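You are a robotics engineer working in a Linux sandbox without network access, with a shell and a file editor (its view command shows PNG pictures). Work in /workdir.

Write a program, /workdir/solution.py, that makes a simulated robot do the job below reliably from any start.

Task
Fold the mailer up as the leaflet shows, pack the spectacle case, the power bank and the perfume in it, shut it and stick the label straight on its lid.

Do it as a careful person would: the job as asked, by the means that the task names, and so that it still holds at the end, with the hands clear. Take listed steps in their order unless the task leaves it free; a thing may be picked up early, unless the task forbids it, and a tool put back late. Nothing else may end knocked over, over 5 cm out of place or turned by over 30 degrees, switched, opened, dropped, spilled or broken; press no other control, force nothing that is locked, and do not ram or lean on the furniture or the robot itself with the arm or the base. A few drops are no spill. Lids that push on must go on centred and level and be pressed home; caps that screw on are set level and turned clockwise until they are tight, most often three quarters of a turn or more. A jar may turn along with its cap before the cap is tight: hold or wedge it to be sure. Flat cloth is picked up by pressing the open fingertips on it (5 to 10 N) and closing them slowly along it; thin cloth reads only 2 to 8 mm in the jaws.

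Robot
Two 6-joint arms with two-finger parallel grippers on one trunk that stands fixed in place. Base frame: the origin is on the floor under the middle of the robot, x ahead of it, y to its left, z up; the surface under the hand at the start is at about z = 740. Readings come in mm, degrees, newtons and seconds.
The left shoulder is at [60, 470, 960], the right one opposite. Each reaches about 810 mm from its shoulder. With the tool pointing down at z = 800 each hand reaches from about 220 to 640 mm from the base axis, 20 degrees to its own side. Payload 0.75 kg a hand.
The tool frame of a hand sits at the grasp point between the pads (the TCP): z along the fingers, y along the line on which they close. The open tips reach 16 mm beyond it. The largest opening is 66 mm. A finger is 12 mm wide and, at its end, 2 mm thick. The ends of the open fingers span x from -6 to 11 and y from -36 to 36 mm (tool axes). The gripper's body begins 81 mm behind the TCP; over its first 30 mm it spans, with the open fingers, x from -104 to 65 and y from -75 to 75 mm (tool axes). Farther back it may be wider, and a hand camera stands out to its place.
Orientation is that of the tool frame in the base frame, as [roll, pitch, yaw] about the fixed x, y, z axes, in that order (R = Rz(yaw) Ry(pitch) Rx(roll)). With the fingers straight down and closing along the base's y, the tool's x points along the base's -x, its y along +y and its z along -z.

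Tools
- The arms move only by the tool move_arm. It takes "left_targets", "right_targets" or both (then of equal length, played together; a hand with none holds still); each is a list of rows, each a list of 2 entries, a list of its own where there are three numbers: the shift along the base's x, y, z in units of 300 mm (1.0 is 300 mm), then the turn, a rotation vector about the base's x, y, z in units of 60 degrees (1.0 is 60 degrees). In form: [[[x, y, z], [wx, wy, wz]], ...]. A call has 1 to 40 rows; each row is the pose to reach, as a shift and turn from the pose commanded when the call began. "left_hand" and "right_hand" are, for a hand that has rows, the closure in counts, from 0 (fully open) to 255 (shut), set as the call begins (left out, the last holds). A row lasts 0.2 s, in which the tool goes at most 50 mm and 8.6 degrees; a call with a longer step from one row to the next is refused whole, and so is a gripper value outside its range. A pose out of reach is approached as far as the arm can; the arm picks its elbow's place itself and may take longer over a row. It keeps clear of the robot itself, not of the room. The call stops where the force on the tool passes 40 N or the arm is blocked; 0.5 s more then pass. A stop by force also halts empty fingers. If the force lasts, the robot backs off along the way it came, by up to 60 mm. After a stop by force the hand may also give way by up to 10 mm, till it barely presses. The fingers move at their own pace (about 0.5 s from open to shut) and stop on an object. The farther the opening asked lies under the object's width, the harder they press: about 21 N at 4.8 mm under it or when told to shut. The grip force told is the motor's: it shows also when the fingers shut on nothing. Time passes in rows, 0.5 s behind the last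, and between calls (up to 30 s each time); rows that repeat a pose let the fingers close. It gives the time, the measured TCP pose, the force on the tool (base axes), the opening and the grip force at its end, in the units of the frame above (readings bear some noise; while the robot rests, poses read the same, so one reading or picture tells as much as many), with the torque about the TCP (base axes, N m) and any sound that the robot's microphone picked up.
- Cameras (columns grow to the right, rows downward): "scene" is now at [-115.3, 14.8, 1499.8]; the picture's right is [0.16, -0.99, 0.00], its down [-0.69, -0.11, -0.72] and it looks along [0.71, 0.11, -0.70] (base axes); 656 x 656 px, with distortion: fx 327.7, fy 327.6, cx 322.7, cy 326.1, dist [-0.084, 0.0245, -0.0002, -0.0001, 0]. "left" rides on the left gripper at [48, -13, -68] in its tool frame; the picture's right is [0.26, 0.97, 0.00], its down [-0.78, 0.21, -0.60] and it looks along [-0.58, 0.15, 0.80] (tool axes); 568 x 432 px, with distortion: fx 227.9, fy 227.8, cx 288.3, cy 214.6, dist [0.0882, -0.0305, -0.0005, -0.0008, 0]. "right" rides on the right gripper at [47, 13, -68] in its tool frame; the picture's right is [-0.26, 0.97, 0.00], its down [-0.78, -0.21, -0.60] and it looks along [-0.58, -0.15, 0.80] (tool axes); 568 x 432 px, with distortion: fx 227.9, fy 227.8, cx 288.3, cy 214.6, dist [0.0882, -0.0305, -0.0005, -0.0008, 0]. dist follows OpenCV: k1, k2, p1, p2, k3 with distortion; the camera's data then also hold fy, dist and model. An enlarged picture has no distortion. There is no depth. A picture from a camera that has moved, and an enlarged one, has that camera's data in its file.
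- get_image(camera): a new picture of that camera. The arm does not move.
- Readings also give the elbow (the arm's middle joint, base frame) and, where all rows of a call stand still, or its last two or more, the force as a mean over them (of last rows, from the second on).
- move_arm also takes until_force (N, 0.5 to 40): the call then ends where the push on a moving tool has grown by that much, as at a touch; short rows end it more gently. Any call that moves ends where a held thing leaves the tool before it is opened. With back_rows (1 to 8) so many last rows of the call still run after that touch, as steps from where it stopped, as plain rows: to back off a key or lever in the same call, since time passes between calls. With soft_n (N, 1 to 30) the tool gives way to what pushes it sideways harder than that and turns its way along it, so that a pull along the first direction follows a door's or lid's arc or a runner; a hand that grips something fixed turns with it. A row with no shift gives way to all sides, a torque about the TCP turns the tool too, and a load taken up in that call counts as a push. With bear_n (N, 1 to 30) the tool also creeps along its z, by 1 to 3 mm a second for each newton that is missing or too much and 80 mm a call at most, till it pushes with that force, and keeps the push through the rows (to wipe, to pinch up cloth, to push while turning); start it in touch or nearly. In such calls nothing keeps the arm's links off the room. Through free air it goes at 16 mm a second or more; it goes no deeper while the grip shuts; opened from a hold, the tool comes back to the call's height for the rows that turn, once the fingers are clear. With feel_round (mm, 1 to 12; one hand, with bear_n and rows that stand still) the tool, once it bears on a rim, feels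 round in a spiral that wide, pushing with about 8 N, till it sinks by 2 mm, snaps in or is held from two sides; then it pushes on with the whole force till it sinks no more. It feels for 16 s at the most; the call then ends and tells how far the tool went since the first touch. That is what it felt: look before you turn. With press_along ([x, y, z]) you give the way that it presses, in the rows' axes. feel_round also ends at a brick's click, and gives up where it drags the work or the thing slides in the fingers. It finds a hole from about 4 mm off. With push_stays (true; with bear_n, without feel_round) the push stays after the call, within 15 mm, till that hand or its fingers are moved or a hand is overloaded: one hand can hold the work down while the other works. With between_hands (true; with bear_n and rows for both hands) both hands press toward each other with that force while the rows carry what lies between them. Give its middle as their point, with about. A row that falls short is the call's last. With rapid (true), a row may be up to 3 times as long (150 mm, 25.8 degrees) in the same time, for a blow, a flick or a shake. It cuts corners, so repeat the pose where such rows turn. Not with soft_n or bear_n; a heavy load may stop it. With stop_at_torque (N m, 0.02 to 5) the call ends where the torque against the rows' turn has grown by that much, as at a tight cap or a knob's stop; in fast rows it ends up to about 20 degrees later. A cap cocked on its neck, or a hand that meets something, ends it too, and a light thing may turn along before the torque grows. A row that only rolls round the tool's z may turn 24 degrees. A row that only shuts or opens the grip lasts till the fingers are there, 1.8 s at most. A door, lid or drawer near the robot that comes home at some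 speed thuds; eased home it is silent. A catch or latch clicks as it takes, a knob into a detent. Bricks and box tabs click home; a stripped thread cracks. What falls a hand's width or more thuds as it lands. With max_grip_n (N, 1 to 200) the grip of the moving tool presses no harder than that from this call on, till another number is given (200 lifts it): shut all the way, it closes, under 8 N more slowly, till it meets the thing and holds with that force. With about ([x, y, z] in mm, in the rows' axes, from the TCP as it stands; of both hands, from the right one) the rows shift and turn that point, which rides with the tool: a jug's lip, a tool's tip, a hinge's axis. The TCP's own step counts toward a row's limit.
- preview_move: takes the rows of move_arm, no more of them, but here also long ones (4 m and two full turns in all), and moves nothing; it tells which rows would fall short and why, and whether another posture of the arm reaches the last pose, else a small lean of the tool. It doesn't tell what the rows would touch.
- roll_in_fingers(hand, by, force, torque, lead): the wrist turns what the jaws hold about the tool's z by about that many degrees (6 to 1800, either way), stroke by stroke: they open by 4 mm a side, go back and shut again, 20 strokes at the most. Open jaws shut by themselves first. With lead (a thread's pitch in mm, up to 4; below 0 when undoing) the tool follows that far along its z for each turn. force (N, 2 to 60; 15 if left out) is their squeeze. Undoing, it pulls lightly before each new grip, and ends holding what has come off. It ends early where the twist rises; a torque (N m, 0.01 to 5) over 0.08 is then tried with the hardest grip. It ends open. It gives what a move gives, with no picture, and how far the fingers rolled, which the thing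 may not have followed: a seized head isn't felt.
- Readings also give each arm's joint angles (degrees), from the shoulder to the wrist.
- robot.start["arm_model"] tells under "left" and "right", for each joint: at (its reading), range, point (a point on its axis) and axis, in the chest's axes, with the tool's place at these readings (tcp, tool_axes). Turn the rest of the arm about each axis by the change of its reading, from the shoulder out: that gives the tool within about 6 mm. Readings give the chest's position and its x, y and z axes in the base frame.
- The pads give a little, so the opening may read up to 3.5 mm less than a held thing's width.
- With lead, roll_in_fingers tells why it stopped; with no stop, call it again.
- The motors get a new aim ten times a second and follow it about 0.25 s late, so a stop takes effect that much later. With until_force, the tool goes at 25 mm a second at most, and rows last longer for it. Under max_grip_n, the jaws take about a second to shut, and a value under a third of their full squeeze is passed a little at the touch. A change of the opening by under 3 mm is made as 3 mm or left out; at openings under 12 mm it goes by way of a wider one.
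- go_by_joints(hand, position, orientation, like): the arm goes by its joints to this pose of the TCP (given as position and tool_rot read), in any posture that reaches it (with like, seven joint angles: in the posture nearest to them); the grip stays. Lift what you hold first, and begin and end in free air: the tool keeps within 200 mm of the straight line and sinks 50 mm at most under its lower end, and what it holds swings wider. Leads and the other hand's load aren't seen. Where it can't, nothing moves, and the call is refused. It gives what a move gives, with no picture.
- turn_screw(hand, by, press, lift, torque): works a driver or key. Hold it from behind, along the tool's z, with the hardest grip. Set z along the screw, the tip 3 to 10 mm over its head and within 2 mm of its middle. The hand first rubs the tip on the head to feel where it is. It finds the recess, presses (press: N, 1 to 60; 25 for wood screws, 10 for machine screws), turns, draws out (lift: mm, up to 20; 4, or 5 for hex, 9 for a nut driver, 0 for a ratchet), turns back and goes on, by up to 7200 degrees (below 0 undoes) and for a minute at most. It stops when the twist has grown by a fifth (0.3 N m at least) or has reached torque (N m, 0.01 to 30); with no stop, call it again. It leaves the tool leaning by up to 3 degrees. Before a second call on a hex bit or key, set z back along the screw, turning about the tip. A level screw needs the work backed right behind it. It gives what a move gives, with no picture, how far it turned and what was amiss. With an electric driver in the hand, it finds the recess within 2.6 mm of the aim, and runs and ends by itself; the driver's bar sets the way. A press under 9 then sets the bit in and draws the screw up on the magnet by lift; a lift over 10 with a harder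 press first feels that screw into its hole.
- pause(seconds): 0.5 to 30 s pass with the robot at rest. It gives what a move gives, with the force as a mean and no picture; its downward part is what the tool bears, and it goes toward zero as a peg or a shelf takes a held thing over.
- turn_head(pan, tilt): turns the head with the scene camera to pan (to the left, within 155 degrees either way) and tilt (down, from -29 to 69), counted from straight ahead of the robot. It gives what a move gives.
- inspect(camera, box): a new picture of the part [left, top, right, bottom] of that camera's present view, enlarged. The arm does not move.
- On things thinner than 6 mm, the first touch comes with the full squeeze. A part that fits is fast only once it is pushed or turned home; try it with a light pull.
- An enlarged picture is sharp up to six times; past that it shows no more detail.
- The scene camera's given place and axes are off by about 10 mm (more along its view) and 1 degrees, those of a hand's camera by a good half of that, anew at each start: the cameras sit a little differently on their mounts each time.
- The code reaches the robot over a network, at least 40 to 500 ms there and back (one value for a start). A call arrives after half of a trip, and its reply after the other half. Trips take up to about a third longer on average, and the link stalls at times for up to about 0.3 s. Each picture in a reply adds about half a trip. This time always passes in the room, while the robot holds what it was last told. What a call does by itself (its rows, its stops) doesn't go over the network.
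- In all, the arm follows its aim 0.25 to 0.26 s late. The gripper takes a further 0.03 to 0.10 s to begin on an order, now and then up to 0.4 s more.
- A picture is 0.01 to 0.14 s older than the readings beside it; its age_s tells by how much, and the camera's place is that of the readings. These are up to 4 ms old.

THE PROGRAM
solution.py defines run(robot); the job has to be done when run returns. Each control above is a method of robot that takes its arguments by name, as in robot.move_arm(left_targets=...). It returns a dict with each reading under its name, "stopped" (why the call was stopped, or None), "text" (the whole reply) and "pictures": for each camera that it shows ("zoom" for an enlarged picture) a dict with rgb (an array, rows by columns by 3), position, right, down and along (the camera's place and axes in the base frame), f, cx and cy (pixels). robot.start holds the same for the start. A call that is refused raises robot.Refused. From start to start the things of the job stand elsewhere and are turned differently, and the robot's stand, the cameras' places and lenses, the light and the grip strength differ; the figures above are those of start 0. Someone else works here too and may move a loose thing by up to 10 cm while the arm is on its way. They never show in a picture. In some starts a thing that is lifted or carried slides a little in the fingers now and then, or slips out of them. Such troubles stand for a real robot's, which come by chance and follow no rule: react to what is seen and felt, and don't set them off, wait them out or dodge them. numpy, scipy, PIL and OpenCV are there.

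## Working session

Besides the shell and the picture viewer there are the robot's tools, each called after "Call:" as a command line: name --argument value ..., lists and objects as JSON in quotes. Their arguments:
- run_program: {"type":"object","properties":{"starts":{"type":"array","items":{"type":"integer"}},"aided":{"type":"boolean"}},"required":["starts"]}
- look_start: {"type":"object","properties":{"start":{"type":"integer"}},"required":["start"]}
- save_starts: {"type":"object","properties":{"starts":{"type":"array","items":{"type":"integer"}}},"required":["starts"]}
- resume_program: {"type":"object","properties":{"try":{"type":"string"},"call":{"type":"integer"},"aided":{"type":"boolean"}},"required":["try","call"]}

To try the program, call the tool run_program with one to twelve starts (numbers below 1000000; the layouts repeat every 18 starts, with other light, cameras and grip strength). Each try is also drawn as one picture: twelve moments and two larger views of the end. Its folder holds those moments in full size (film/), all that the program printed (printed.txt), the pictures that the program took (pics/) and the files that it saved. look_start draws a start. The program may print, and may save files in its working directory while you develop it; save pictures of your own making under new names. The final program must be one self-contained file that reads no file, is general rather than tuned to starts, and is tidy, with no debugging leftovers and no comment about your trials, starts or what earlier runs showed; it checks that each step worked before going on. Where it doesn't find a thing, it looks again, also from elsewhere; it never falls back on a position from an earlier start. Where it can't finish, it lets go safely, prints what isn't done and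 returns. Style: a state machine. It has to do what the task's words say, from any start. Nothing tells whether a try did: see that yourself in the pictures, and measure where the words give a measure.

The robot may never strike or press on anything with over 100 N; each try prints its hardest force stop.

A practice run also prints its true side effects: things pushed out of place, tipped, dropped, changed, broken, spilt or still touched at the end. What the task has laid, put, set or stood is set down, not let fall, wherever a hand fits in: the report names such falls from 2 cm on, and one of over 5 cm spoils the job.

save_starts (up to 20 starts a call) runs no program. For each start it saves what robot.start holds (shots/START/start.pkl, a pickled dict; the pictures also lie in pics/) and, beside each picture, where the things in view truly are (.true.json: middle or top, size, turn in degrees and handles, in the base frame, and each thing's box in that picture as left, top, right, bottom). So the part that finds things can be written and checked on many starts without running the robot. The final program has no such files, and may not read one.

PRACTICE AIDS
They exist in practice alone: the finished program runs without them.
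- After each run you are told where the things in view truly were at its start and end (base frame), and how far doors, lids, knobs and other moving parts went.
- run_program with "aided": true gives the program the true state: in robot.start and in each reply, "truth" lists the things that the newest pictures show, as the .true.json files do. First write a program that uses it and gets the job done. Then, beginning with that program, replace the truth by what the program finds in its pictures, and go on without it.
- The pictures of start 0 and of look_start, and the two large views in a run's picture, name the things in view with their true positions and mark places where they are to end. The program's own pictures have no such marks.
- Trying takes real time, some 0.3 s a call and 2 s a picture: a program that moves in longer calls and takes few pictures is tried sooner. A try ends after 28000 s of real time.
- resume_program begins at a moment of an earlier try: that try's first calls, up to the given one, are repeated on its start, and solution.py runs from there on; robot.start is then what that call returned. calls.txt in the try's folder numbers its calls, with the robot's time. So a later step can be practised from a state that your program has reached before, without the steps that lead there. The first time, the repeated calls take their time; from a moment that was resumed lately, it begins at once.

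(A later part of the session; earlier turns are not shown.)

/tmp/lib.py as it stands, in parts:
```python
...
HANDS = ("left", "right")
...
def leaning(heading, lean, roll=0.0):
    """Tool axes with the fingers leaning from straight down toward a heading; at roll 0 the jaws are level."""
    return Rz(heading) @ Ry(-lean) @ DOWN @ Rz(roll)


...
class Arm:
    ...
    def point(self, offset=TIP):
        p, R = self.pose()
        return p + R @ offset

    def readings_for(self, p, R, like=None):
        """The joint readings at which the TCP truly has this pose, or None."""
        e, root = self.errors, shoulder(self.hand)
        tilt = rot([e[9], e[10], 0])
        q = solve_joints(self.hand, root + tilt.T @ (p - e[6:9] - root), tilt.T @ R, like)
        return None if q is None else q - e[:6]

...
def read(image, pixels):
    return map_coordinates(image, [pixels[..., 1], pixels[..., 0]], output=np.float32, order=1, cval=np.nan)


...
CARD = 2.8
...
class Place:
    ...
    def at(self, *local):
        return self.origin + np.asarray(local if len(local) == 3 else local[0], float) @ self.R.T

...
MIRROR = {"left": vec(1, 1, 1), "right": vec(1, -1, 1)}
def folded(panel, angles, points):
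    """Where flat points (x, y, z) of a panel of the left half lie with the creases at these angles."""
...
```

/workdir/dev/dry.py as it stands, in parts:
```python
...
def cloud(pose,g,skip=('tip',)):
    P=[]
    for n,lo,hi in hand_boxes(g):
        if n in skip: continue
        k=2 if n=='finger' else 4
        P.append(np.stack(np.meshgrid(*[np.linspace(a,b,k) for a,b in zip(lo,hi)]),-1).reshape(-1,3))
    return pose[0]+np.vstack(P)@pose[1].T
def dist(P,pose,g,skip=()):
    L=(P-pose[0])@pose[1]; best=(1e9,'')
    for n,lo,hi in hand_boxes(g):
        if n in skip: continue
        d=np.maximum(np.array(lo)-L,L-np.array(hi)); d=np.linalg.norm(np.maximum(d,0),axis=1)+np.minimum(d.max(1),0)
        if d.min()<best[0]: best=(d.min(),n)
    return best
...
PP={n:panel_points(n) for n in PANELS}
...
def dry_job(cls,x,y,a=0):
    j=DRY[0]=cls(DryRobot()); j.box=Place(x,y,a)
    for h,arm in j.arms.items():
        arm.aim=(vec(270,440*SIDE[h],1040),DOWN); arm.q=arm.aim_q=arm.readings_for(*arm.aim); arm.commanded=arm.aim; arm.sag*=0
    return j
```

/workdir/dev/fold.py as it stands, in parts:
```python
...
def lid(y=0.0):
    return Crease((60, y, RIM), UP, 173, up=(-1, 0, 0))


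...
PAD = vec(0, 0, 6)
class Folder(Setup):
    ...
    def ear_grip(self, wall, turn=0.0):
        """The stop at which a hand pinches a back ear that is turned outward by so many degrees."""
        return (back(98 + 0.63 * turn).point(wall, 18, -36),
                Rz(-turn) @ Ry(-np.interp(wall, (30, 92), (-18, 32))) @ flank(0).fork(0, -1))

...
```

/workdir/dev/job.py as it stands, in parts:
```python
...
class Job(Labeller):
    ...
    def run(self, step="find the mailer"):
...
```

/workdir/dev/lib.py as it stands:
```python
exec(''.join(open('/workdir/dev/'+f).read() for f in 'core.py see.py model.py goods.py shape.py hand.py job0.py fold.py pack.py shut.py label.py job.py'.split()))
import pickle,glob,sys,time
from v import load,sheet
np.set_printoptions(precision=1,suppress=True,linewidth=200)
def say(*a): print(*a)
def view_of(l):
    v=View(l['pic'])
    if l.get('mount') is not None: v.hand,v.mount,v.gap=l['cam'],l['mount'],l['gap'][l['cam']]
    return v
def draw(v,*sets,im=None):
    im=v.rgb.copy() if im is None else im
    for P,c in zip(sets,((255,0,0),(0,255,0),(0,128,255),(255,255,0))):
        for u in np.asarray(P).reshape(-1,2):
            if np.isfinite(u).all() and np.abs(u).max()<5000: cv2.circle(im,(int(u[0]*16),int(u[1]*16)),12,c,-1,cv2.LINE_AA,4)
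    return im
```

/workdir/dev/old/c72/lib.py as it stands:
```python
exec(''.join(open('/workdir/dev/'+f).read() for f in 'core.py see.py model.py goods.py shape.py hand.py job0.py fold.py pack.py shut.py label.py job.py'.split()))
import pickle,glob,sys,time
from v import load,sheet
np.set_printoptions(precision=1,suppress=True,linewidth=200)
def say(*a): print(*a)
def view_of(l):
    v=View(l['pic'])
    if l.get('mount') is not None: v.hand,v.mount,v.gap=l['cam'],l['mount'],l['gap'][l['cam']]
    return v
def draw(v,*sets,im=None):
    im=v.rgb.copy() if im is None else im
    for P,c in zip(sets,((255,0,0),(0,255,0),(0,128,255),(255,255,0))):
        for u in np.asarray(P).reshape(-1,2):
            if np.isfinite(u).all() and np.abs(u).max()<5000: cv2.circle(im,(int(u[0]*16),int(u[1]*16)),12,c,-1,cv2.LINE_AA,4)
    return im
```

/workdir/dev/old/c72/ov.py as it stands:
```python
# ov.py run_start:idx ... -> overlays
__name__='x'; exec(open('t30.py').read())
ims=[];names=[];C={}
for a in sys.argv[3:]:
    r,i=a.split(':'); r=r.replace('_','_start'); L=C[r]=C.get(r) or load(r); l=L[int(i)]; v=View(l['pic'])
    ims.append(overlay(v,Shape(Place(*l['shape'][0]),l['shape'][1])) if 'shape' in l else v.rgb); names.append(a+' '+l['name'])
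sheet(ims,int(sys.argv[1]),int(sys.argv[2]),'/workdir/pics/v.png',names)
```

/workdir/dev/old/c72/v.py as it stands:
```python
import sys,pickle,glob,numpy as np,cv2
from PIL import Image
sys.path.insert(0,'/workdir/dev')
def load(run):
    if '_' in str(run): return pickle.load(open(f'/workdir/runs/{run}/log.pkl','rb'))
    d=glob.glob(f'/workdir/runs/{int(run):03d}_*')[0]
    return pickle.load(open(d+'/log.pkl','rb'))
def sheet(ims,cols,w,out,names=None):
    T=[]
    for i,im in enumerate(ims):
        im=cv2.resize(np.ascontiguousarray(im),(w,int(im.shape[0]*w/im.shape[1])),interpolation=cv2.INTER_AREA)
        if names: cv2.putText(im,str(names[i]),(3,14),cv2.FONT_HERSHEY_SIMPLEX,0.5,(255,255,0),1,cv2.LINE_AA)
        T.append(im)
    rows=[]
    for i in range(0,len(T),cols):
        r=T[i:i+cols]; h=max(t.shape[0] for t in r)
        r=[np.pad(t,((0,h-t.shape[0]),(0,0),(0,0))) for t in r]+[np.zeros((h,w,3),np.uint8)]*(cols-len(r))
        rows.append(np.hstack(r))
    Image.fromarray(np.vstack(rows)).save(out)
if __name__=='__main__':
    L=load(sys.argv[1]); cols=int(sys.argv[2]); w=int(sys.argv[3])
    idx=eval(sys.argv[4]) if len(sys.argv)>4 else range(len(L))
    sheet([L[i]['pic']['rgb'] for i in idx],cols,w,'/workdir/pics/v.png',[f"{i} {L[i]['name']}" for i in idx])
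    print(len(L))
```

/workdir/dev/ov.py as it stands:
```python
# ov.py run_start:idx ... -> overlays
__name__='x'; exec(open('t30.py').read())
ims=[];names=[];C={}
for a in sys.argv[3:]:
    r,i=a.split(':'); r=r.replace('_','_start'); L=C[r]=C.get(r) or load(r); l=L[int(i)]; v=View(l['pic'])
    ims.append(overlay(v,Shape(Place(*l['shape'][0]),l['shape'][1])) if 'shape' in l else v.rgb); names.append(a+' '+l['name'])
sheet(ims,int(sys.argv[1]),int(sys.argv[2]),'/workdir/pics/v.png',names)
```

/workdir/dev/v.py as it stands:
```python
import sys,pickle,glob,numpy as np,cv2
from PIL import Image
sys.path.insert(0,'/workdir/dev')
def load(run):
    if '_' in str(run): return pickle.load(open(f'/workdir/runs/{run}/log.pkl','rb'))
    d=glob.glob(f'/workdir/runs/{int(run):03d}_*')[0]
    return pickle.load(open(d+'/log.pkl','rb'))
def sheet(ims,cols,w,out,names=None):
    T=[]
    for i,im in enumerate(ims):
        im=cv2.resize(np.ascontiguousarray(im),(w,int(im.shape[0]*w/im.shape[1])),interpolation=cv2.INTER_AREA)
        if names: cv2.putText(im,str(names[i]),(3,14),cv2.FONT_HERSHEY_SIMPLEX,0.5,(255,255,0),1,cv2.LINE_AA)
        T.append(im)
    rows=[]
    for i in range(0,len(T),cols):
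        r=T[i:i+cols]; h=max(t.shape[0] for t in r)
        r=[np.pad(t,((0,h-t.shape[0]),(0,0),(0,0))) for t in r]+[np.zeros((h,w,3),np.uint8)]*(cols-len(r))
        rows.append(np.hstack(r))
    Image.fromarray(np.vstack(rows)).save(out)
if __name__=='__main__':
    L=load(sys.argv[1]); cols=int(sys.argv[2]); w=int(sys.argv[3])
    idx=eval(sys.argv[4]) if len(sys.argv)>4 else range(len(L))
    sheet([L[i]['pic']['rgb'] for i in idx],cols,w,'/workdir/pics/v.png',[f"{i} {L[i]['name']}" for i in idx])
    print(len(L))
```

```bash
cd /workdir/dev && cat label.py
```

```text
# ---------------------------------------------------------------- the label

FEEDER_TOP = TABLE + 75.3
LID_TOP = RIM + CARD / 2
STRIP = 100 / 3                 # the label bends across its length, at about each third
LABEL_EDGES = edges_of([[(-33, 0), (-33, 50), (33, 50), (33, 0)]], 0, 3)
LABEL_SPOT = vec(0, -15, LID_TOP)
RAILING = -680                  # how far to the right a hand may go


def paper_steps(view, point):
    """A search for the steps from white paper near a point, with its print wiped out, to anything less blue."""
    size = int(3 * view.focal[0] / np.linalg.norm(point - view.pose[0])) * 2 + 1
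    blue, free = np.sqrt(cv2.morphologyEx(view.smooth[..., 2], cv2.MORPH_CLOSE, np.ones((size, size), np.uint8)) / 255), open_view(view)

    def seek(_, u, n, reach):
        found, height = steps_across(blue, u, n, reach, free)
        return found, height > 0.025

    return seek


def find_label(view):
    """How well a label on its dark feeder agrees with the picture at best (up to 1), and its rough place there."""
    step, half = 3.0, 54
    grid = level_grid((20, -760), (880, 60), FEEDER_TOP, step)
    light = np.clip(view.sample(balanced(view).mean(-1), grid), 0.45, 0.75)
    pale = np.where(view.sample(open_view(view).astype(np.float32), grid) > 0.5, (light - 0.6) / 0.15, 0).astype(np.float32)
    best = 0.0, None
    for angle in range(-180, 180, 4):
        x, y, _ = np.moveaxis(level_grid((-half * step,) * 2, (half * step + 1,) * 2, 0, step) @ Rz(angle), -1, 0)
        label, top = (np.abs(x) < 33) & (np.abs(y) < 50), (np.abs(x - 57) < 51) & (np.abs(y) < 59)
        round_it = (np.abs(x - 90) < 50) & (np.abs(y) < 85) & ~top
        parts = ((label, 0.35), (top & (x > 34), -0.3), (top & ~label & (x < 34), -0.15), (round_it, 0.2))
        score = cv2.matchTemplate(pale, sum(part * weight / part.sum() for part, weight in parts).astype(np.float32), cv2.TM_CCORR)
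        row, column = np.unravel_index(np.argmax(score), score.shape)
        if score[row, column] > best[0]:
            best = score[row, column], Place(*grid[row + half, column + half, :2], angle, FEEDER_TOP)
    return best


class LabelGrip:
    """A pinch of one end of the label. The fingers lie in that end's plane, slanted from the label's short way."""

    def __init__(self, end, slant, side):
        self.end, self.hinge = end, Crease((-22, end * STRIP / 2, 0), (0, end, 0), 0)
        self.tip = self.hinge.point(0, 21.5)
        self.R = axes(Rz(-end * slant)[:, 0], UP * side)

    def pose(self, place, bend, by=(0, 0, 0)):
        """The hand's pose for a label that lies at a place with the pinched end bent up, shifted in the label's axes."""
        return pose_at(place.at(self.hinge.carry(bend, self.tip) + by), place.R @ self.hinge.turn(bend) @ self.R)

    def hanging(self, pose, values):
        """The label's edges in a hand at this pose, by its slip (x, y, turn), its twist and the droop of its free thirds."""
        edges = LABEL_EDGES
        for y, droop in ((-STRIP / 2, 3 + values[5]), (STRIP / 2, 10 + values[4])):
            hinge = Crease((0, self.end * y, 0), (0, -self.end, 0), 0)
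            edges = np.where(self.end * LABEL_EDGES[:1, :, 1:2] < y, hinge.carry(-droop, edges), edges)
        local = Place(*values[:3], 0).at((edges - self.tip) @ Ry(values[3]).T)
        return pose[0] + (TIP + local @ self.R) @ pose[1].T

    def slipped(self, values):
        """Takes note of how the label has slipped between the fingers."""
        back = Rz(-values[2])
        self.tip, self.R = self.tip - back @ vec(values[0], values[1], 0), back @ self.R


class Labeller(Shutter):
    """Peels the label off its feeder with the right hand and sticks it on the lid."""

    def __init__(self, robot):
        super().__init__(robot)
        self.pinch = None

    def seek_label(self):
        for view in self.views("right", vec(400, -350, FEEDER_TOP), 270):
            score, place = find_label(view)
            say('   label', view.hand, round(score, 2), place and place.origin, place and place.angle)
            if score > 0.65:
                return fit_place(view, place, LABEL_EDGES, (8, 5, 3), paper_steps(view, place.origin))[0]
        raise Trouble("the label is not in sight")

    def label_goal(self, grip):
        return Place(*self.box.at(LABEL_SPOT)[:2], self.box.angle + 90 * (1 + grip.end), TABLE + LID_TOP)

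    def plan_peel(self, place):
        """The best pinch of the label, and the angle to which it bends the label's end."""
        arm, best = self.arms["right"], (-np.inf, None)
        for end, slant, side, bend in product((-1, 1), (90, 70, 110, 50), (1, -1), (15, 22, 30, 40, 50)):
            grip = LabelGrip(end, slant, side)
            p, R = grip.pose(place, bend)
            low = p - R[:, 2] * 15 - UP * 10 * np.sin(np.radians(bend)), R
            poses = [low, (p, R), (p + UP * 100, R)] + [grip.pose(self.label_goal(grip), 30, by) for by in (0 * UP, vec(0, end * 60, 100))]
            room = min(arm.room(*pose) for pose in poses)
            score = min(room, 22) - 0.4 * bend - 0.1 * abs(slant - 90) - 20 * (end > 0) + (R[:, 0] @ place.R[:, 0] > 0)
            if room > 5 and min(map(off_platform, poses)) > 5 and (low[0] + HAND_CORNERS @ R.T)[:, 1].min() > RAILING:
                best = max(best, (score, (grip, bend)), key=lambda pair: pair[0])
        if best[1] is None:
            raise Trouble("no pinch reaches the label")
        return best[1]

    def peel_label(self):
        """Closes in on the label by the hand's camera, pinches one end and peels it off toward the other."""
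        rig, place = self.rig, self.seek_label()
        grip, bend = self.plan_peel(place)
        say('   plan', grip.end, bend, grip.R[:, 2], grip.R[:, 1], self.arms['right'].readings_for(*grip.pose(place, bend)))
        p, R = grip.pose(place, bend)
        above = p - R[:, 2] * 25 + UP * 55 + R[:, 0] * (20 if R[:, 0] @ place.R[:, 0] > 0 else -25)
        rig.go("right", *rig.over("right", (above, R), FEEDER_TOP + 110), (above, R), grip=OPEN)
        before = place
        view = rig.look("right")
        place, share = fit_place(view, place, LABEL_EDGES, (16, 10, 5, 3), paper_steps(view, place.origin), vec(20, 20, 8, 5))
        say('   fit', round(share, 2), place.origin - before.origin, place.angle - before.angle)
        if share < 0.4:
            raise Trouble("the label is not where it was")
        normal, gap = grip.hinge.turn(bend) @ UP, 16 + 0.45 * bend

        def under(angle, opening, below=0.0, back=0.0):
            """The pose in which the lower finger carries the label's edge at this angle."""
            edge = grip.hinge.point(angle, STRIP) - grip.hinge.point(bend, STRIP)
            return grip.pose(place, bend, edge + normal * (opening / 2 - below) - grip.hinge.turn(bend) @ grip.R[:, 2] * back)

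        start = under(0, gap, 6, 28)
        rig.go("right", (start[0] + UP * 45, start[1]), start, grip=gap)
        rig.settle("right")
        rig.go("right", under(0, gap, 6), step=8)
        rig.settle("right")
        self.mark('round', self.right)
        rig.go("right", *[under(angle, gap) for angle in arc(0, bend, 10)], step=5)
        self.mark('bent', self.right)
        rig.go("right", under(bend, 12), grip=12)
        rig.go("right", under(bend, -3), grip=SHUT, rest=3)
        self.mark('pinched', self.right)
        for inward, up in ((1, 6), (4, 14), (7, 22), (10, 32)):
            rig.go("right", grip.pose(place, bend, (0, -grip.end * inward, up)), step=4)
            self.mark('peel', self.right)
            if np.linalg.norm(self.right.arm.force) > 17:
                raise Trouble("the label does not come off")
        self.pinch, self.taken["right"] = grip, grip.pose(place, bend)
        rig.shift("right", UP * 80, step=20)
        self.mark('peeled', self.right)

    def aim_label(self):
        """Holds the label over its place and measures how it sits in the fingers. Gives its twist and its droops."""
        rig, grip, goal = self.rig, self.pinch, self.label_goal(self.pinch)
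        for _ in range(3):
            pose = grip.pose(goal, 30, (0, -grip.end * 15, 68))
            rig.go("right", *rig.over("right", pose, self.right.arm.aim[0][2]), pose, step=25, rest=3)
            view, held = rig.look("scene", goal.at(0, 0, 40), 130), self.right.arm.pose()
            values, _, agree = fit_outline(view, lambda v: view.project(grip.hanging(held, v)), vec(1, 1, 1.5, 2, 2, 1),
                                           (24, 14, 8, 4, 3), paper_steps(view, held[0]))
            say('   hang', values, round(agree.mean(), 2))
            if agree.mean() < 0.4:
                raise Trouble("the label is not in the hand")
            grip.slipped(values)
            if abs(values[2]) < 1.5:
                return values[3], (10 + values[4], 3 + values[5])
        raise Trouble("the label does not hold still in the fingers")

    def lay_label(self, twist, droops):
        """Sets the label's far end on the lid and lays the rest down; the left hand holds it while the right lets go.
        The hand makes up for the turn that a twisted label takes as it comes to lie flat."""
        rig, grip = self.rig, self.pinch
        goal = self.label_goal(grip).changed((0, 0, grip.end * np.clip(twist, -10, 10) / 3))
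        slopes = np.radians(30 + np.cumsum(droops))

        def laid(share, up=0.0):
            return grip.pose(goal, 30, (0, -grip.end * STRIP * (1 - np.cos(share * slopes)).sum(), STRIP * np.sin(share * slopes).sum() + up))

        rig.go("right", laid(1, 8), step=10)
        rig.settle("right")
        self.mark('hover', self.right)
        for share in (1, 0.7, 0.4, 0.2, 0.04):
            rig.go("right", laid(share), step=5)
            self.mark(f'lay{share}', self.right)
        R = leaning(-90, 25, 180)
        for y in (18, -10):
            self.left.hold(0, y, R, z=LID_TOP + 1, force=8)
            self.mark('held', self.left)
            if y > 0:
                self.left.let_go(LID_TOP + 30)
        p, S = grip.pose(goal, 30, grip.hinge.turn(30) @ UP * 4)
        rig.go("right", (p, S), grip=14, rest=2)
        del self.taken["right"]
        self.mark('open', self.right)
        for out in (6, 14, 40):
            rig.go("right", (p + goal.way(0, grip.end * out, 0), S), step=5)
            self.mark('out', self.right)
        rig.go("right", (p + goal.way(0, grip.end * 60, 100), S))
        self.left.let_go(LID_TOP + 30)
        self.park("right")
        self.mark('laid', self.left)

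    def press_label(self):
        """Dabs the label on, from the end that sticks already to the other."""
        R = leaning(-90, 25, 180)
        for y, x in product((40, 20, 0, -20, -40), (0, -24, 24)):
            point = LABEL_SPOT + vec(x, y, 0)
            self.left.go((point + UP * 12, R), (point + UP * 4, R), (point, R), (point, R), (point, R), (point + UP * 8, R),
                         push=np.outer((0, 0, -2, -9, -9, 0), UP), step=12)
        self.left.let_go(LID_TOP + 90)
        self.mark('pressed', self.left)

    def check_label(self):
        """Checks by sight that the label lies straight at its place on the shut lid."""
        self.covers["label"] = LABEL_SPOT + CORNERS * [90, 125, 0]
        view, goal = self.see().view, self.label_goal(self.pinch)
        place, share = fit_place(view, goal, LABEL_EDGES, (24, 12, 7), paper_steps(view, goal.origin))
        say('   label at', self.box.local(place.origin), place.angle - goal.angle, round(share, 2))
        require(share > 0.5 and place.near(goal, 20, 5), "the label does not lie straight on the lid")
```

```bash
cd /workdir/dev && python3 - <<'E'
from v import load
L=load('092_start49')
print([(i,l['name']) for i,l in enumerate(L)][-22:])
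E
for s in 40 41 42 45 46 52; do awk '/## [0-9]+ peel/{p=1} p' ../runs/092_start$s/out.txt | grep "plan\|fit\|round\|bent\|pinched\|hang" | cut -c1-110| sed 's/ F \[[^]]*\]//'; done
```

```text
[(98, 'steer(64, 110)'), (99, 'steer(68, 107)'), (100, 'steer(71, 104)'), (101, 'steer(73, 101)'), (102, 'shut the lid'), (103, 'see shut the lid'), (104, 'peel the label'), (105, 'peel the label'), (106, 'round'), (107, 'bent'), (108, 'pinched'), (109, 'peel'), (110, 'peel'), (111, 'peel'), (112, 'peel'), (113, 'peeled'), (114, 'lay the label'), (115, 'lay the label'), (116, 'trouble'), (117, 'lay the label'), (118, 'trouble'), (119, 'set')]
   plan -1 15 [-0.3  0.9  0. ] [0. 0. 1.] [ -9.6  36.9 134.2  99.9  75.1 -69.9]
   fit 0.8 [ 2.3 -1.   6.9] 0.1
   round tip [ 396.5 -311.1  823.7] g 22.7 lab [ 434. -290.  815.] -127.0 0
   bent tip [ 397.9 -310.2  838.2] g 22.8 lab [ 435. -289.  822.] -127.0 0
   pinched tip [ 394.3 -312.2  826.4] g 0.0 lab [ 437. -290.  820.] -128.0 1
   hang [ 1.6  4.9 -2.6  6.9  0.1  0.1] 0.8
   hang [-0.   0.   0.   6.4  0.1 -0. ] 0.8
   plan -1 15 [0.3 0.9 0. ] [-0. -0. -1.] [-17.3  43.1 109.6  48.9  94.7 107.1]
   fit 0.5 [-1.5 -1.5 -0.7] -0.3
   round tip [ 356.2 -390.1  820.6] g 23.3 lab [ 349. -356.  815.] -51.0 0
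   bent tip [ 353.1 -388.7  834. ] g 23.3 lab [ 349. -352.  825.] -51.0 0
   pinched tip [ 353.4 -393.3  822.2] g 0.0 lab [ 354. -353.  821.] -50.0 1
   hang [ 7.2 -7.2  0.2  6.4 -0.6 -0.2] 0.8
   plan -1 15 [0.6 0.8 0. ] [-0. -0. -1.] [ -7.9  54.1  85.   84.1  79.3 120.5]
   fit 0.7 [-0.7 -2.3  1.9] -0.1
   round tip [ 566.2 -319.3  819.2] g 23.1 lab [ 566. -286.  815.] -59.0 0
   bent tip [ 564.5 -318.8  831.6] g 23.1 lab [ 566. -283.  825.] -59.0 0
   pinched tip [ 564.9 -320.8  822.8] g 0.0 lab [ 566. -285.  819.] -59.0 0
   hang [ 2.3  2.7 -1.5  6.7 -0.5  0.2] 0.8
   hang [ 0.6  0.2  0.1  6.3 -1.   0.3] 0.8
   plan -1 15 [0. 1. 0.] [-0. -0. -1.] [-16.7  33.9 145.6 106.7  74.2  91.7]
   fit 0.8 [ 1.2 -3.1  0.6] 0.3
   round tip [ 384.2 -359.4  817.7] g 23.1 lab [ 423. -342.  815.] -122.0 0
   bent tip [ 385.3 -357.2  833.8] g 23.1 lab [ 423. -341.  822.] -122.0 0
   pinched tip [ 381.5 -357.7  820.8] g 0.0 lab [ 423. -340.  819.] -122.0 0
   hang [ 2.7 -1.6 -2.1  6.1 -0.4  0.3] 0.8
   hang [ 0.8  0.2  0.   6.1 -0.6  0. ] 0.8
   plan -1 15 [0. 1. 0.] [-0. -0. -1.] [-20.9  37.8 123.5  50.1  90.4 106.2]
   fit 0.6 [-1.1 -4.7 -0.9] -0.3
   round tip [ 314.8 -393.6  816.1] g 22.8 lab [ 314. -356.  815.] -76.0 0
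   bent tip [ 314.3 -391.   831. ] g 22.8 lab [ 314. -353.  827.] -76.0 0
   pinched tip [ 314.9 -393.   818.8] g 0.0 lab [ 315. -354.  819.] -76.0 0
   hang [-1.1 -2.1 -0.9  5.3 -0.6  0.4] 0.8
   plan -1 15 [0. 1. 0.] [-0. -0. -1.] [ -9.2  37.2 125.5  98.9  71.5 108.9]
   fit 0.7 [-0.1 -1.2  2.3] 0.1
   round tip [ 455.4 -325.1  820.1] g 22.7 lab [ 488. -305.  815.] -113.0 0
   bent tip [ 455.6 -321.8  834.4] g 22.7 lab [ 489. -304.  822.] -113.0 0
   pinched tip [ 455.1 -325.7  821.8] g 0.0 lab [ 491. -306.  820.] -113.0 0
   hang [ 2.7 -2.5 -1.3  6.3 -0.4 -0.1] 0.8
```

```bash
cd /workdir/dev && python3 - <<'E'
from v import load
L=load('092_start46')
print([(i,l['name']) for i,l in enumerate(L) if l['name'] in ('round','bent','pinched')])
E
python3 ov.py 3 500 092_49:105 092_49:106 092_49:107 092_49:108 092_49:109 092_49:110
```

```text
[(101, 'round'), (102, 'bent'), (103, 'pinched')]
```

View /workdir/pics/v.png

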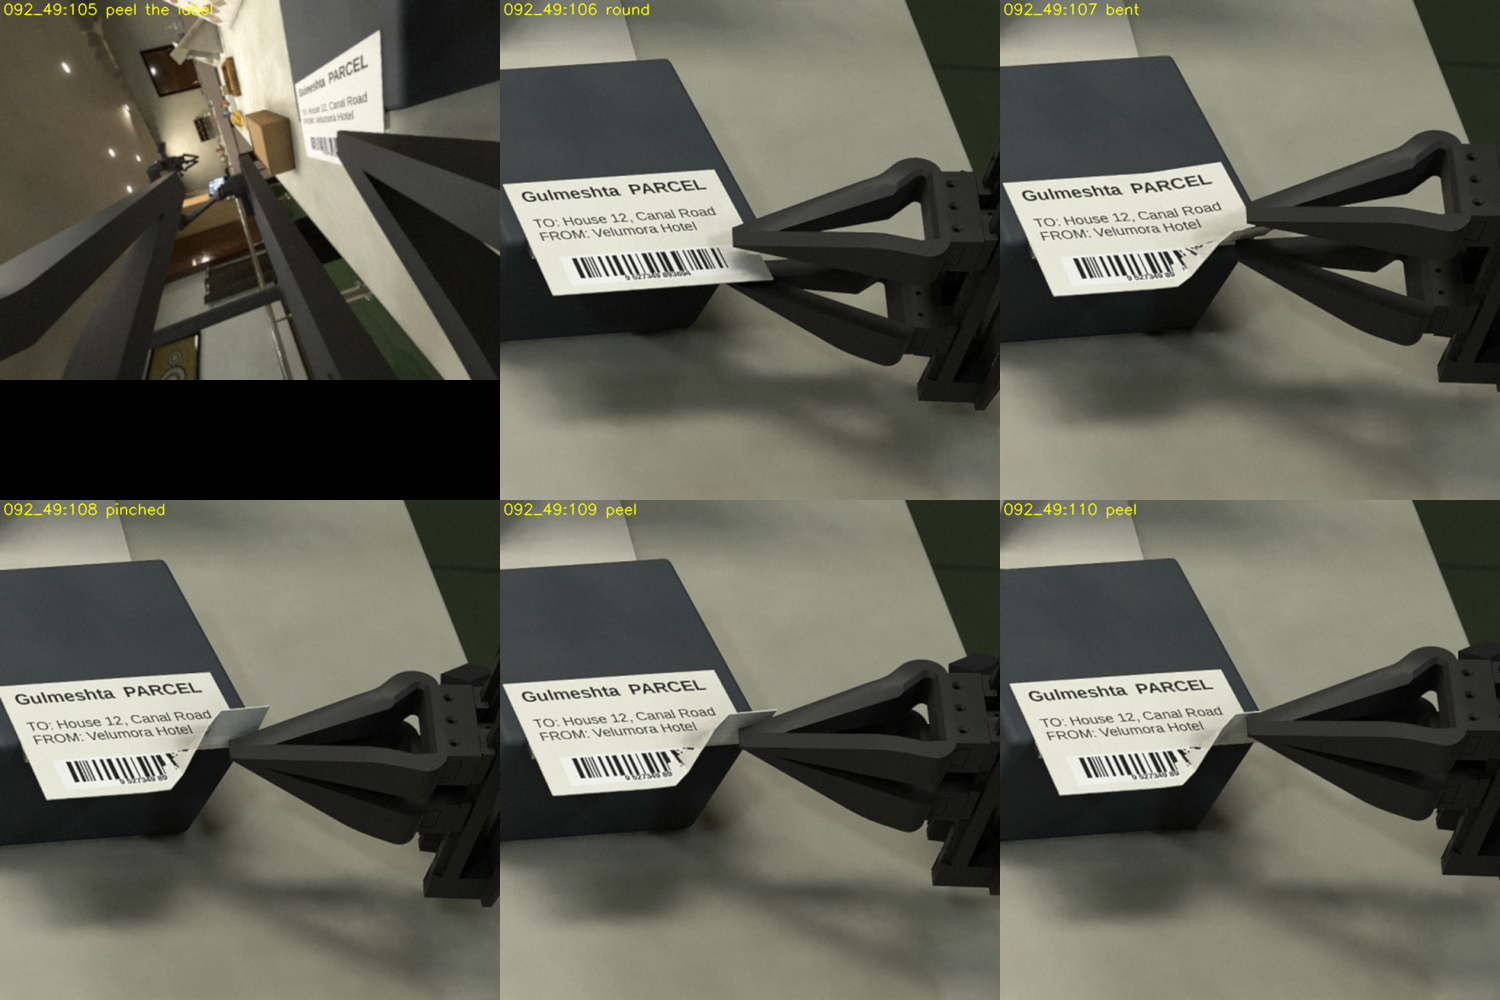

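```bash
cd /workdir/dev && python3 - <<'E'
from v import load
import subprocess
a=[]
for s in (46,42,52):
    L=load(f'092_start{s}')
    a+=[f'092_{s}:{i}' for i,l in enumerate(L) if l['name'] in ('round','bent','pinched')]
    if s==46: print(L[101]['truth']['label'])
subprocess.run(['python3','ov.py','3','430']+a)
E
```

```text
{'name': 'label', 'centre': [314.0, -356.0, 815.0], 'size': [100.0, 66.0, 0.0], 'yaw': -76.0, 'tilt': 0, 'foot_top_z': [815.0, 816.0], 't': 983.0}
```

View /workdir/pics/v.png

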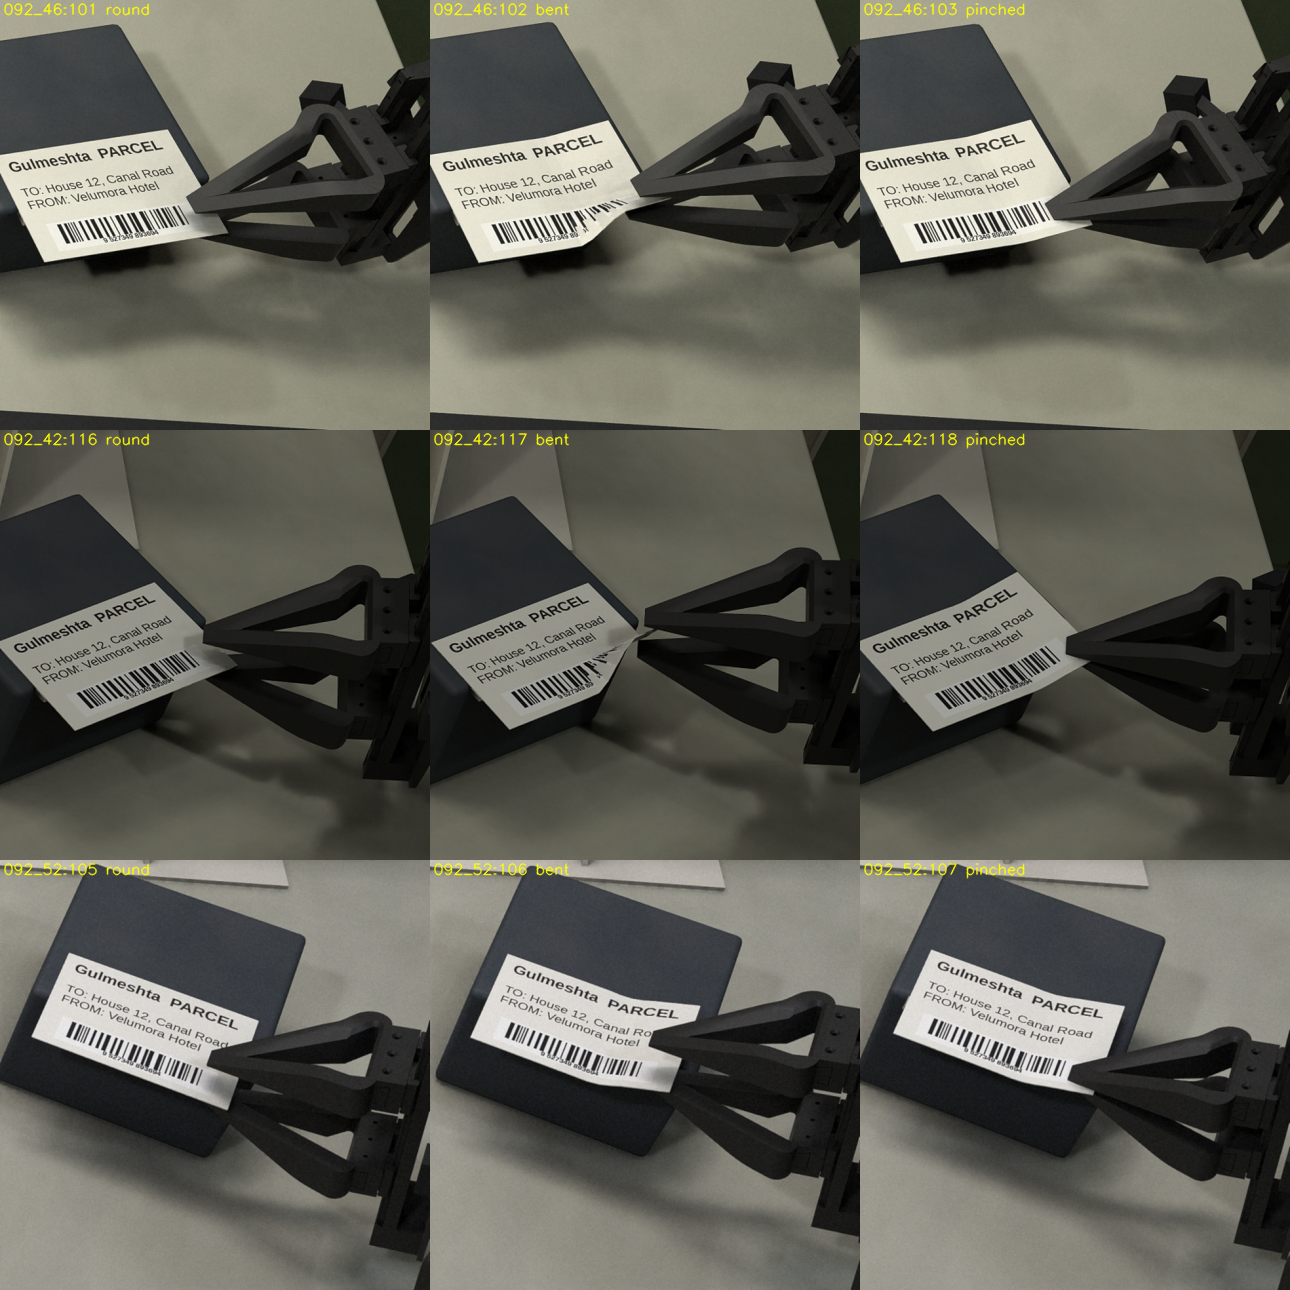

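```bash
cd /workdir/dev
python3 ov.py 2 760 092_43:55 092_43:56; for s in 40 41 42 45 46 48 49 52; do sed 's/[a-z]*=[-0-9]*? //g' ../runs/092_start$s/out.txt | awk '/## [0-9]+ roll the left/{p=1} /raise the right flap/{p=0} p' | grep "squeezed\|lean-9\|eased" | sed 's/ [lr][bf]e=[0-9]*//g; s/llw=[-0-9]* //; s/low=[0-9]* //' | cut -c1-140; echo; done
```

```text
   eased 53 r [ 25.3 102.5  16.9] F [-0.8  1.3  7.8] g 1.9 liw=22 lwt=36 [397. -13. -20.] t 0
   squeezed 55 l [-6.7 91.9 30.1] F [ 1.1 -2.2 -1. ] g 8.9 fw=90 liw=109 lwt=71 [400. -12. -20.] t 0
   lean-9 l [-11.3  88.2  29.2] F [-9.   8.1 18.9] g 9.8

   eased 49 r [ 22.8 102.3  20.4] F [-0.1 -1.   2. ] g 1.9 liw=22 lwt=38 [384.  -2. -18.] t 0
   squeezed 51 l [-6.  90.1 24.9] F [ 3.9 -4.  -1. ] g 8.5 bw=86 fw=89 liw=103 lwt=77 [387.  -3. -19.] t 0

   eased 63 r [24.7 98.8 22. ] F [-1.3  1.6  5. ] g 1.9 liw=6 lwt=43 [394. -14. -17.] t 0
   squeezed 65 l [-7.2 91.  32.1] F [ 2.4 -3.7 -2.3] g 8.4 bw=87 liw=109 lwt=71 [396. -13. -17.] t 0
   lean-9 l [-8.7 92.7 25.8] F [-2.9  3.5 13.2] g 9.9

   eased 55 r [ 24.2 101.2  19.9] F [-0.8  0.4  6.3] g 1.7 liw=1 lwt=51 [387. -32. -16.] t 0
   squeezed 57 l [-6.6 88.7 30.3] F [ 2.7 -2.5 -1.6] g 8.6 bw=88 fw=90 liw=108 lwt=72 [389. -35. -16.] t 0

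   eased 51 r [ 23.7 100.   18.5] F [0.2 0.1 6.2] g 1.9 liw=23 lwt=38 [374. -15. -14.] t 0
   squeezed 53 l [-6.4 90.2 26. ] F [ 1.6 -2.  -0.7] g 8.4 bw=87 liw=109 lwt=71 [377. -17. -14.] t 0
   lean-9 l [-8.3 90.6 20.8] F [-3.3  5.4 14.7] g 9.6

   eased 56 r [25.9 99.2 20.1] F [-1.3  1.   5.7] g 1.7 bw=88 liw=24 lwt=38 [389. -13. -18.] t 0
   squeezed 58 l [-6.5 91.  23.1] F [ 4.7 -4.  -2.7] g 8.2 bw=88 fw=87 liw=108 lwt=72 [391. -14. -18.] t 0
   lean-9 l [-10.7  89.2  20.5] F [-6.8  5.4 15. ] g 9.9

   eased 56 r [ 25.6 102.5  19.3] F [-0.7  1.5  1.5] g 2.0 liw=20 lwt=37 [387. -35. -14.] t 0
   squeezed 58 l [-9.7 88.3 25. ] F [ 4.6 -4.  -1.9] g 8.2 bw=86 fw=90 liw=110 lwt=70 [389. -33. -16.] t 0
   lean-9 l [-15.   87.9  22.6] F [-7.   6.8 17. ] g 9.2
   lean-9 l [-12.7  87.6  21.7] F [-4.3  3.3 14.2] g 9.4

   eased 55 r [ 24.3 100.2  20.8] F [-0.2  0.1  5.2] g 1.9 liw=19 lwt=37 [391. -18. -17.] t 0
   squeezed 57 l [-6.5 91.7 27.7] F [ 4.1 -4.  -0.4] g 8.2 fw=90 liw=109 lwt=71 [394. -17. -18.] t 0
   lean-9 l [-12.5  89.5  24.1] F [-7.9  7.3 17.9] g 9.2
```

View /workdir/pics/v.png

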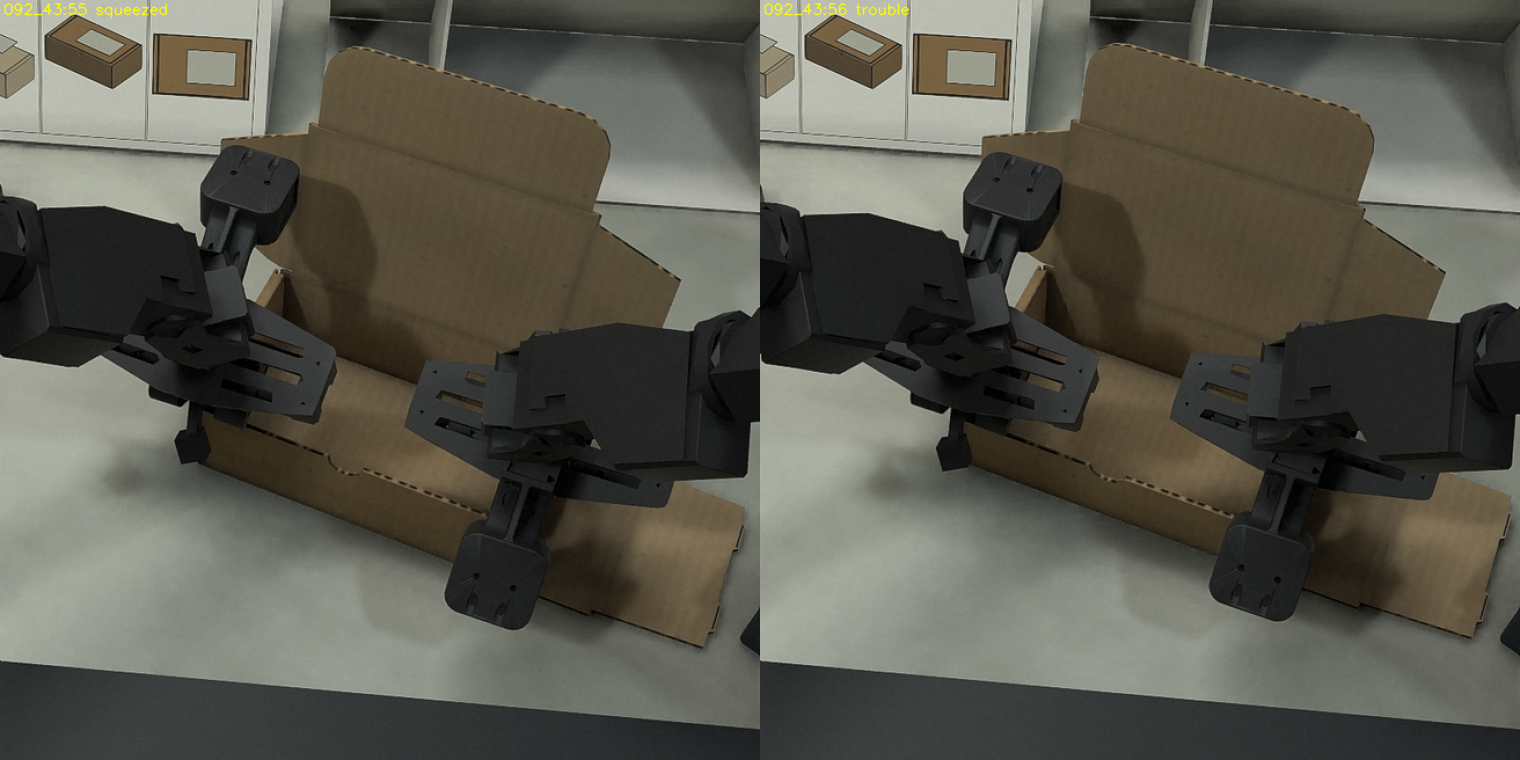

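```bash
cd /workdir/dev && cat > e37.py <<'E'
exec(open('lib.py').read()); exec(open('dry.py').read())
J=[dry_job(Job,*p) for p in ((390,-5,-16),(405,-55,-21),(405,-55,-11),(378,45,-12))]
def prep(j):
    rp=j.right.pose(*j.ear_grip(92),PAD); WW={}
    for t in (26,8,-19):
        ang={'back':92,'lid':min(t,8)-2,'front':90,'front ear':90,'back ear':90}; L=[]
        for side in HANDS:
            a=dict(ang,**({'outer':50,'top':37,'inner':20} if side=='left' else {}))
            L+=[j.box.at(folded(n,a,PP[n][::2])*MIRROR[side]) for n in ('lid','tuck','wing','inner','front','outer')]
        WW[t]=np.vstack(L)
    return rp,cloud(rp,2),WW
rp,rc,WW=prep(J[0])
def test(Y,r,head,lean,roll):
    card=other=room=99
    for t in WW:
        st=lid(Y).point(t,r,-CARD/2),leaning(head,lean,roll)
        room=min([room]+[j.arms['left'].room(*j.left.pose(*st)) for j in J])
        if room<5: return None
        pose=J[0].left.pose(*st)
        card=min(card,dist(WW[t],pose,0,('tip','finger'))[0])
        other=min(other,dist(cloud(pose,0),rp,2)[0],dist(rc,pose,0)[0])
    return card,other,room,J[0].arms['left'].readings_for(*pose)[5]
res=[]
for Y in (0,-15):
  for head in (-30,-45,-55,-65,-75):
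   for lean in (35,42,50,58,66,80,95):
    for roll in (-30,0,30,60):
        x=test(Y,153,head,lean,roll)
        if x: res.append((round(min(x[0],x[1]-10,x[2]*1.5)),Y,head,lean,roll,np.round(x)))
for x in sorted(res,key=lambda x:-x[0])[:12]: print(x)
E
python3 e37.py; sed -n '/def take_good/,$p' pack.py | grep -n "stands\|self.box" | cut -c1-170 | head -20
```

```text
(24, 0, -30, 42, -30, array([49., 51., 16., 37.]))
(24, 0, -30, 42, 0, array([49., 47., 16.,  7.]))
(24, 0, -30, 42, 30, array([ 41.,  49.,  16., -23.]))
(24, 0, -30, 42, 60, array([ 39.,  49.,  16., -53.]))
(19, 0, -65, 58, -30, array([ 19.,  66.,  15., -50.]))
(16, 0, -65, 66, -30, array([ 16.,  66.,  18., -68.]))
(15, 0, -45, 42, -30, array([39., 63., 10.,  7.]))
(15, 0, -45, 42, 0, array([ 37.,  65.,  10., -23.]))
(15, 0, -45, 42, 30, array([ 29.,  58.,  10., -53.]))
(15, 0, -45, 42, 60, array([ 29.,  61.,  10., -83.]))
(13, 0, -55, 50, -30, array([ 28.,  65.,   9., -23.]))
(13, 0, -55, 50, 0, array([ 24.,  66.,   9., -53.]))
31:        rim = put[0] + UP * (70 - good.slot[2]) + self.box.way(-0.5 * good.slot[2], 0, 0)
32:        return [(rim + self.box.way(by), put[1]) for by in ((-50, 170, 18), (-22, 12, 18), (0, 0, 5))]
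55:        opening = filled(view, self.box.at(CORNERS * [115, 179, 0] + UP * RIM))
56:        share = (coloured(view, good.colour) & opening).sum() / (filled(view, self.box.at(corners)) & opening).sum()
60:        return np.percentile(self.box.local(seen)[:, 1], (1, 99)).mean() - good.slot[1]
65:        aside = p + self.box.way(0, by, 0)
```

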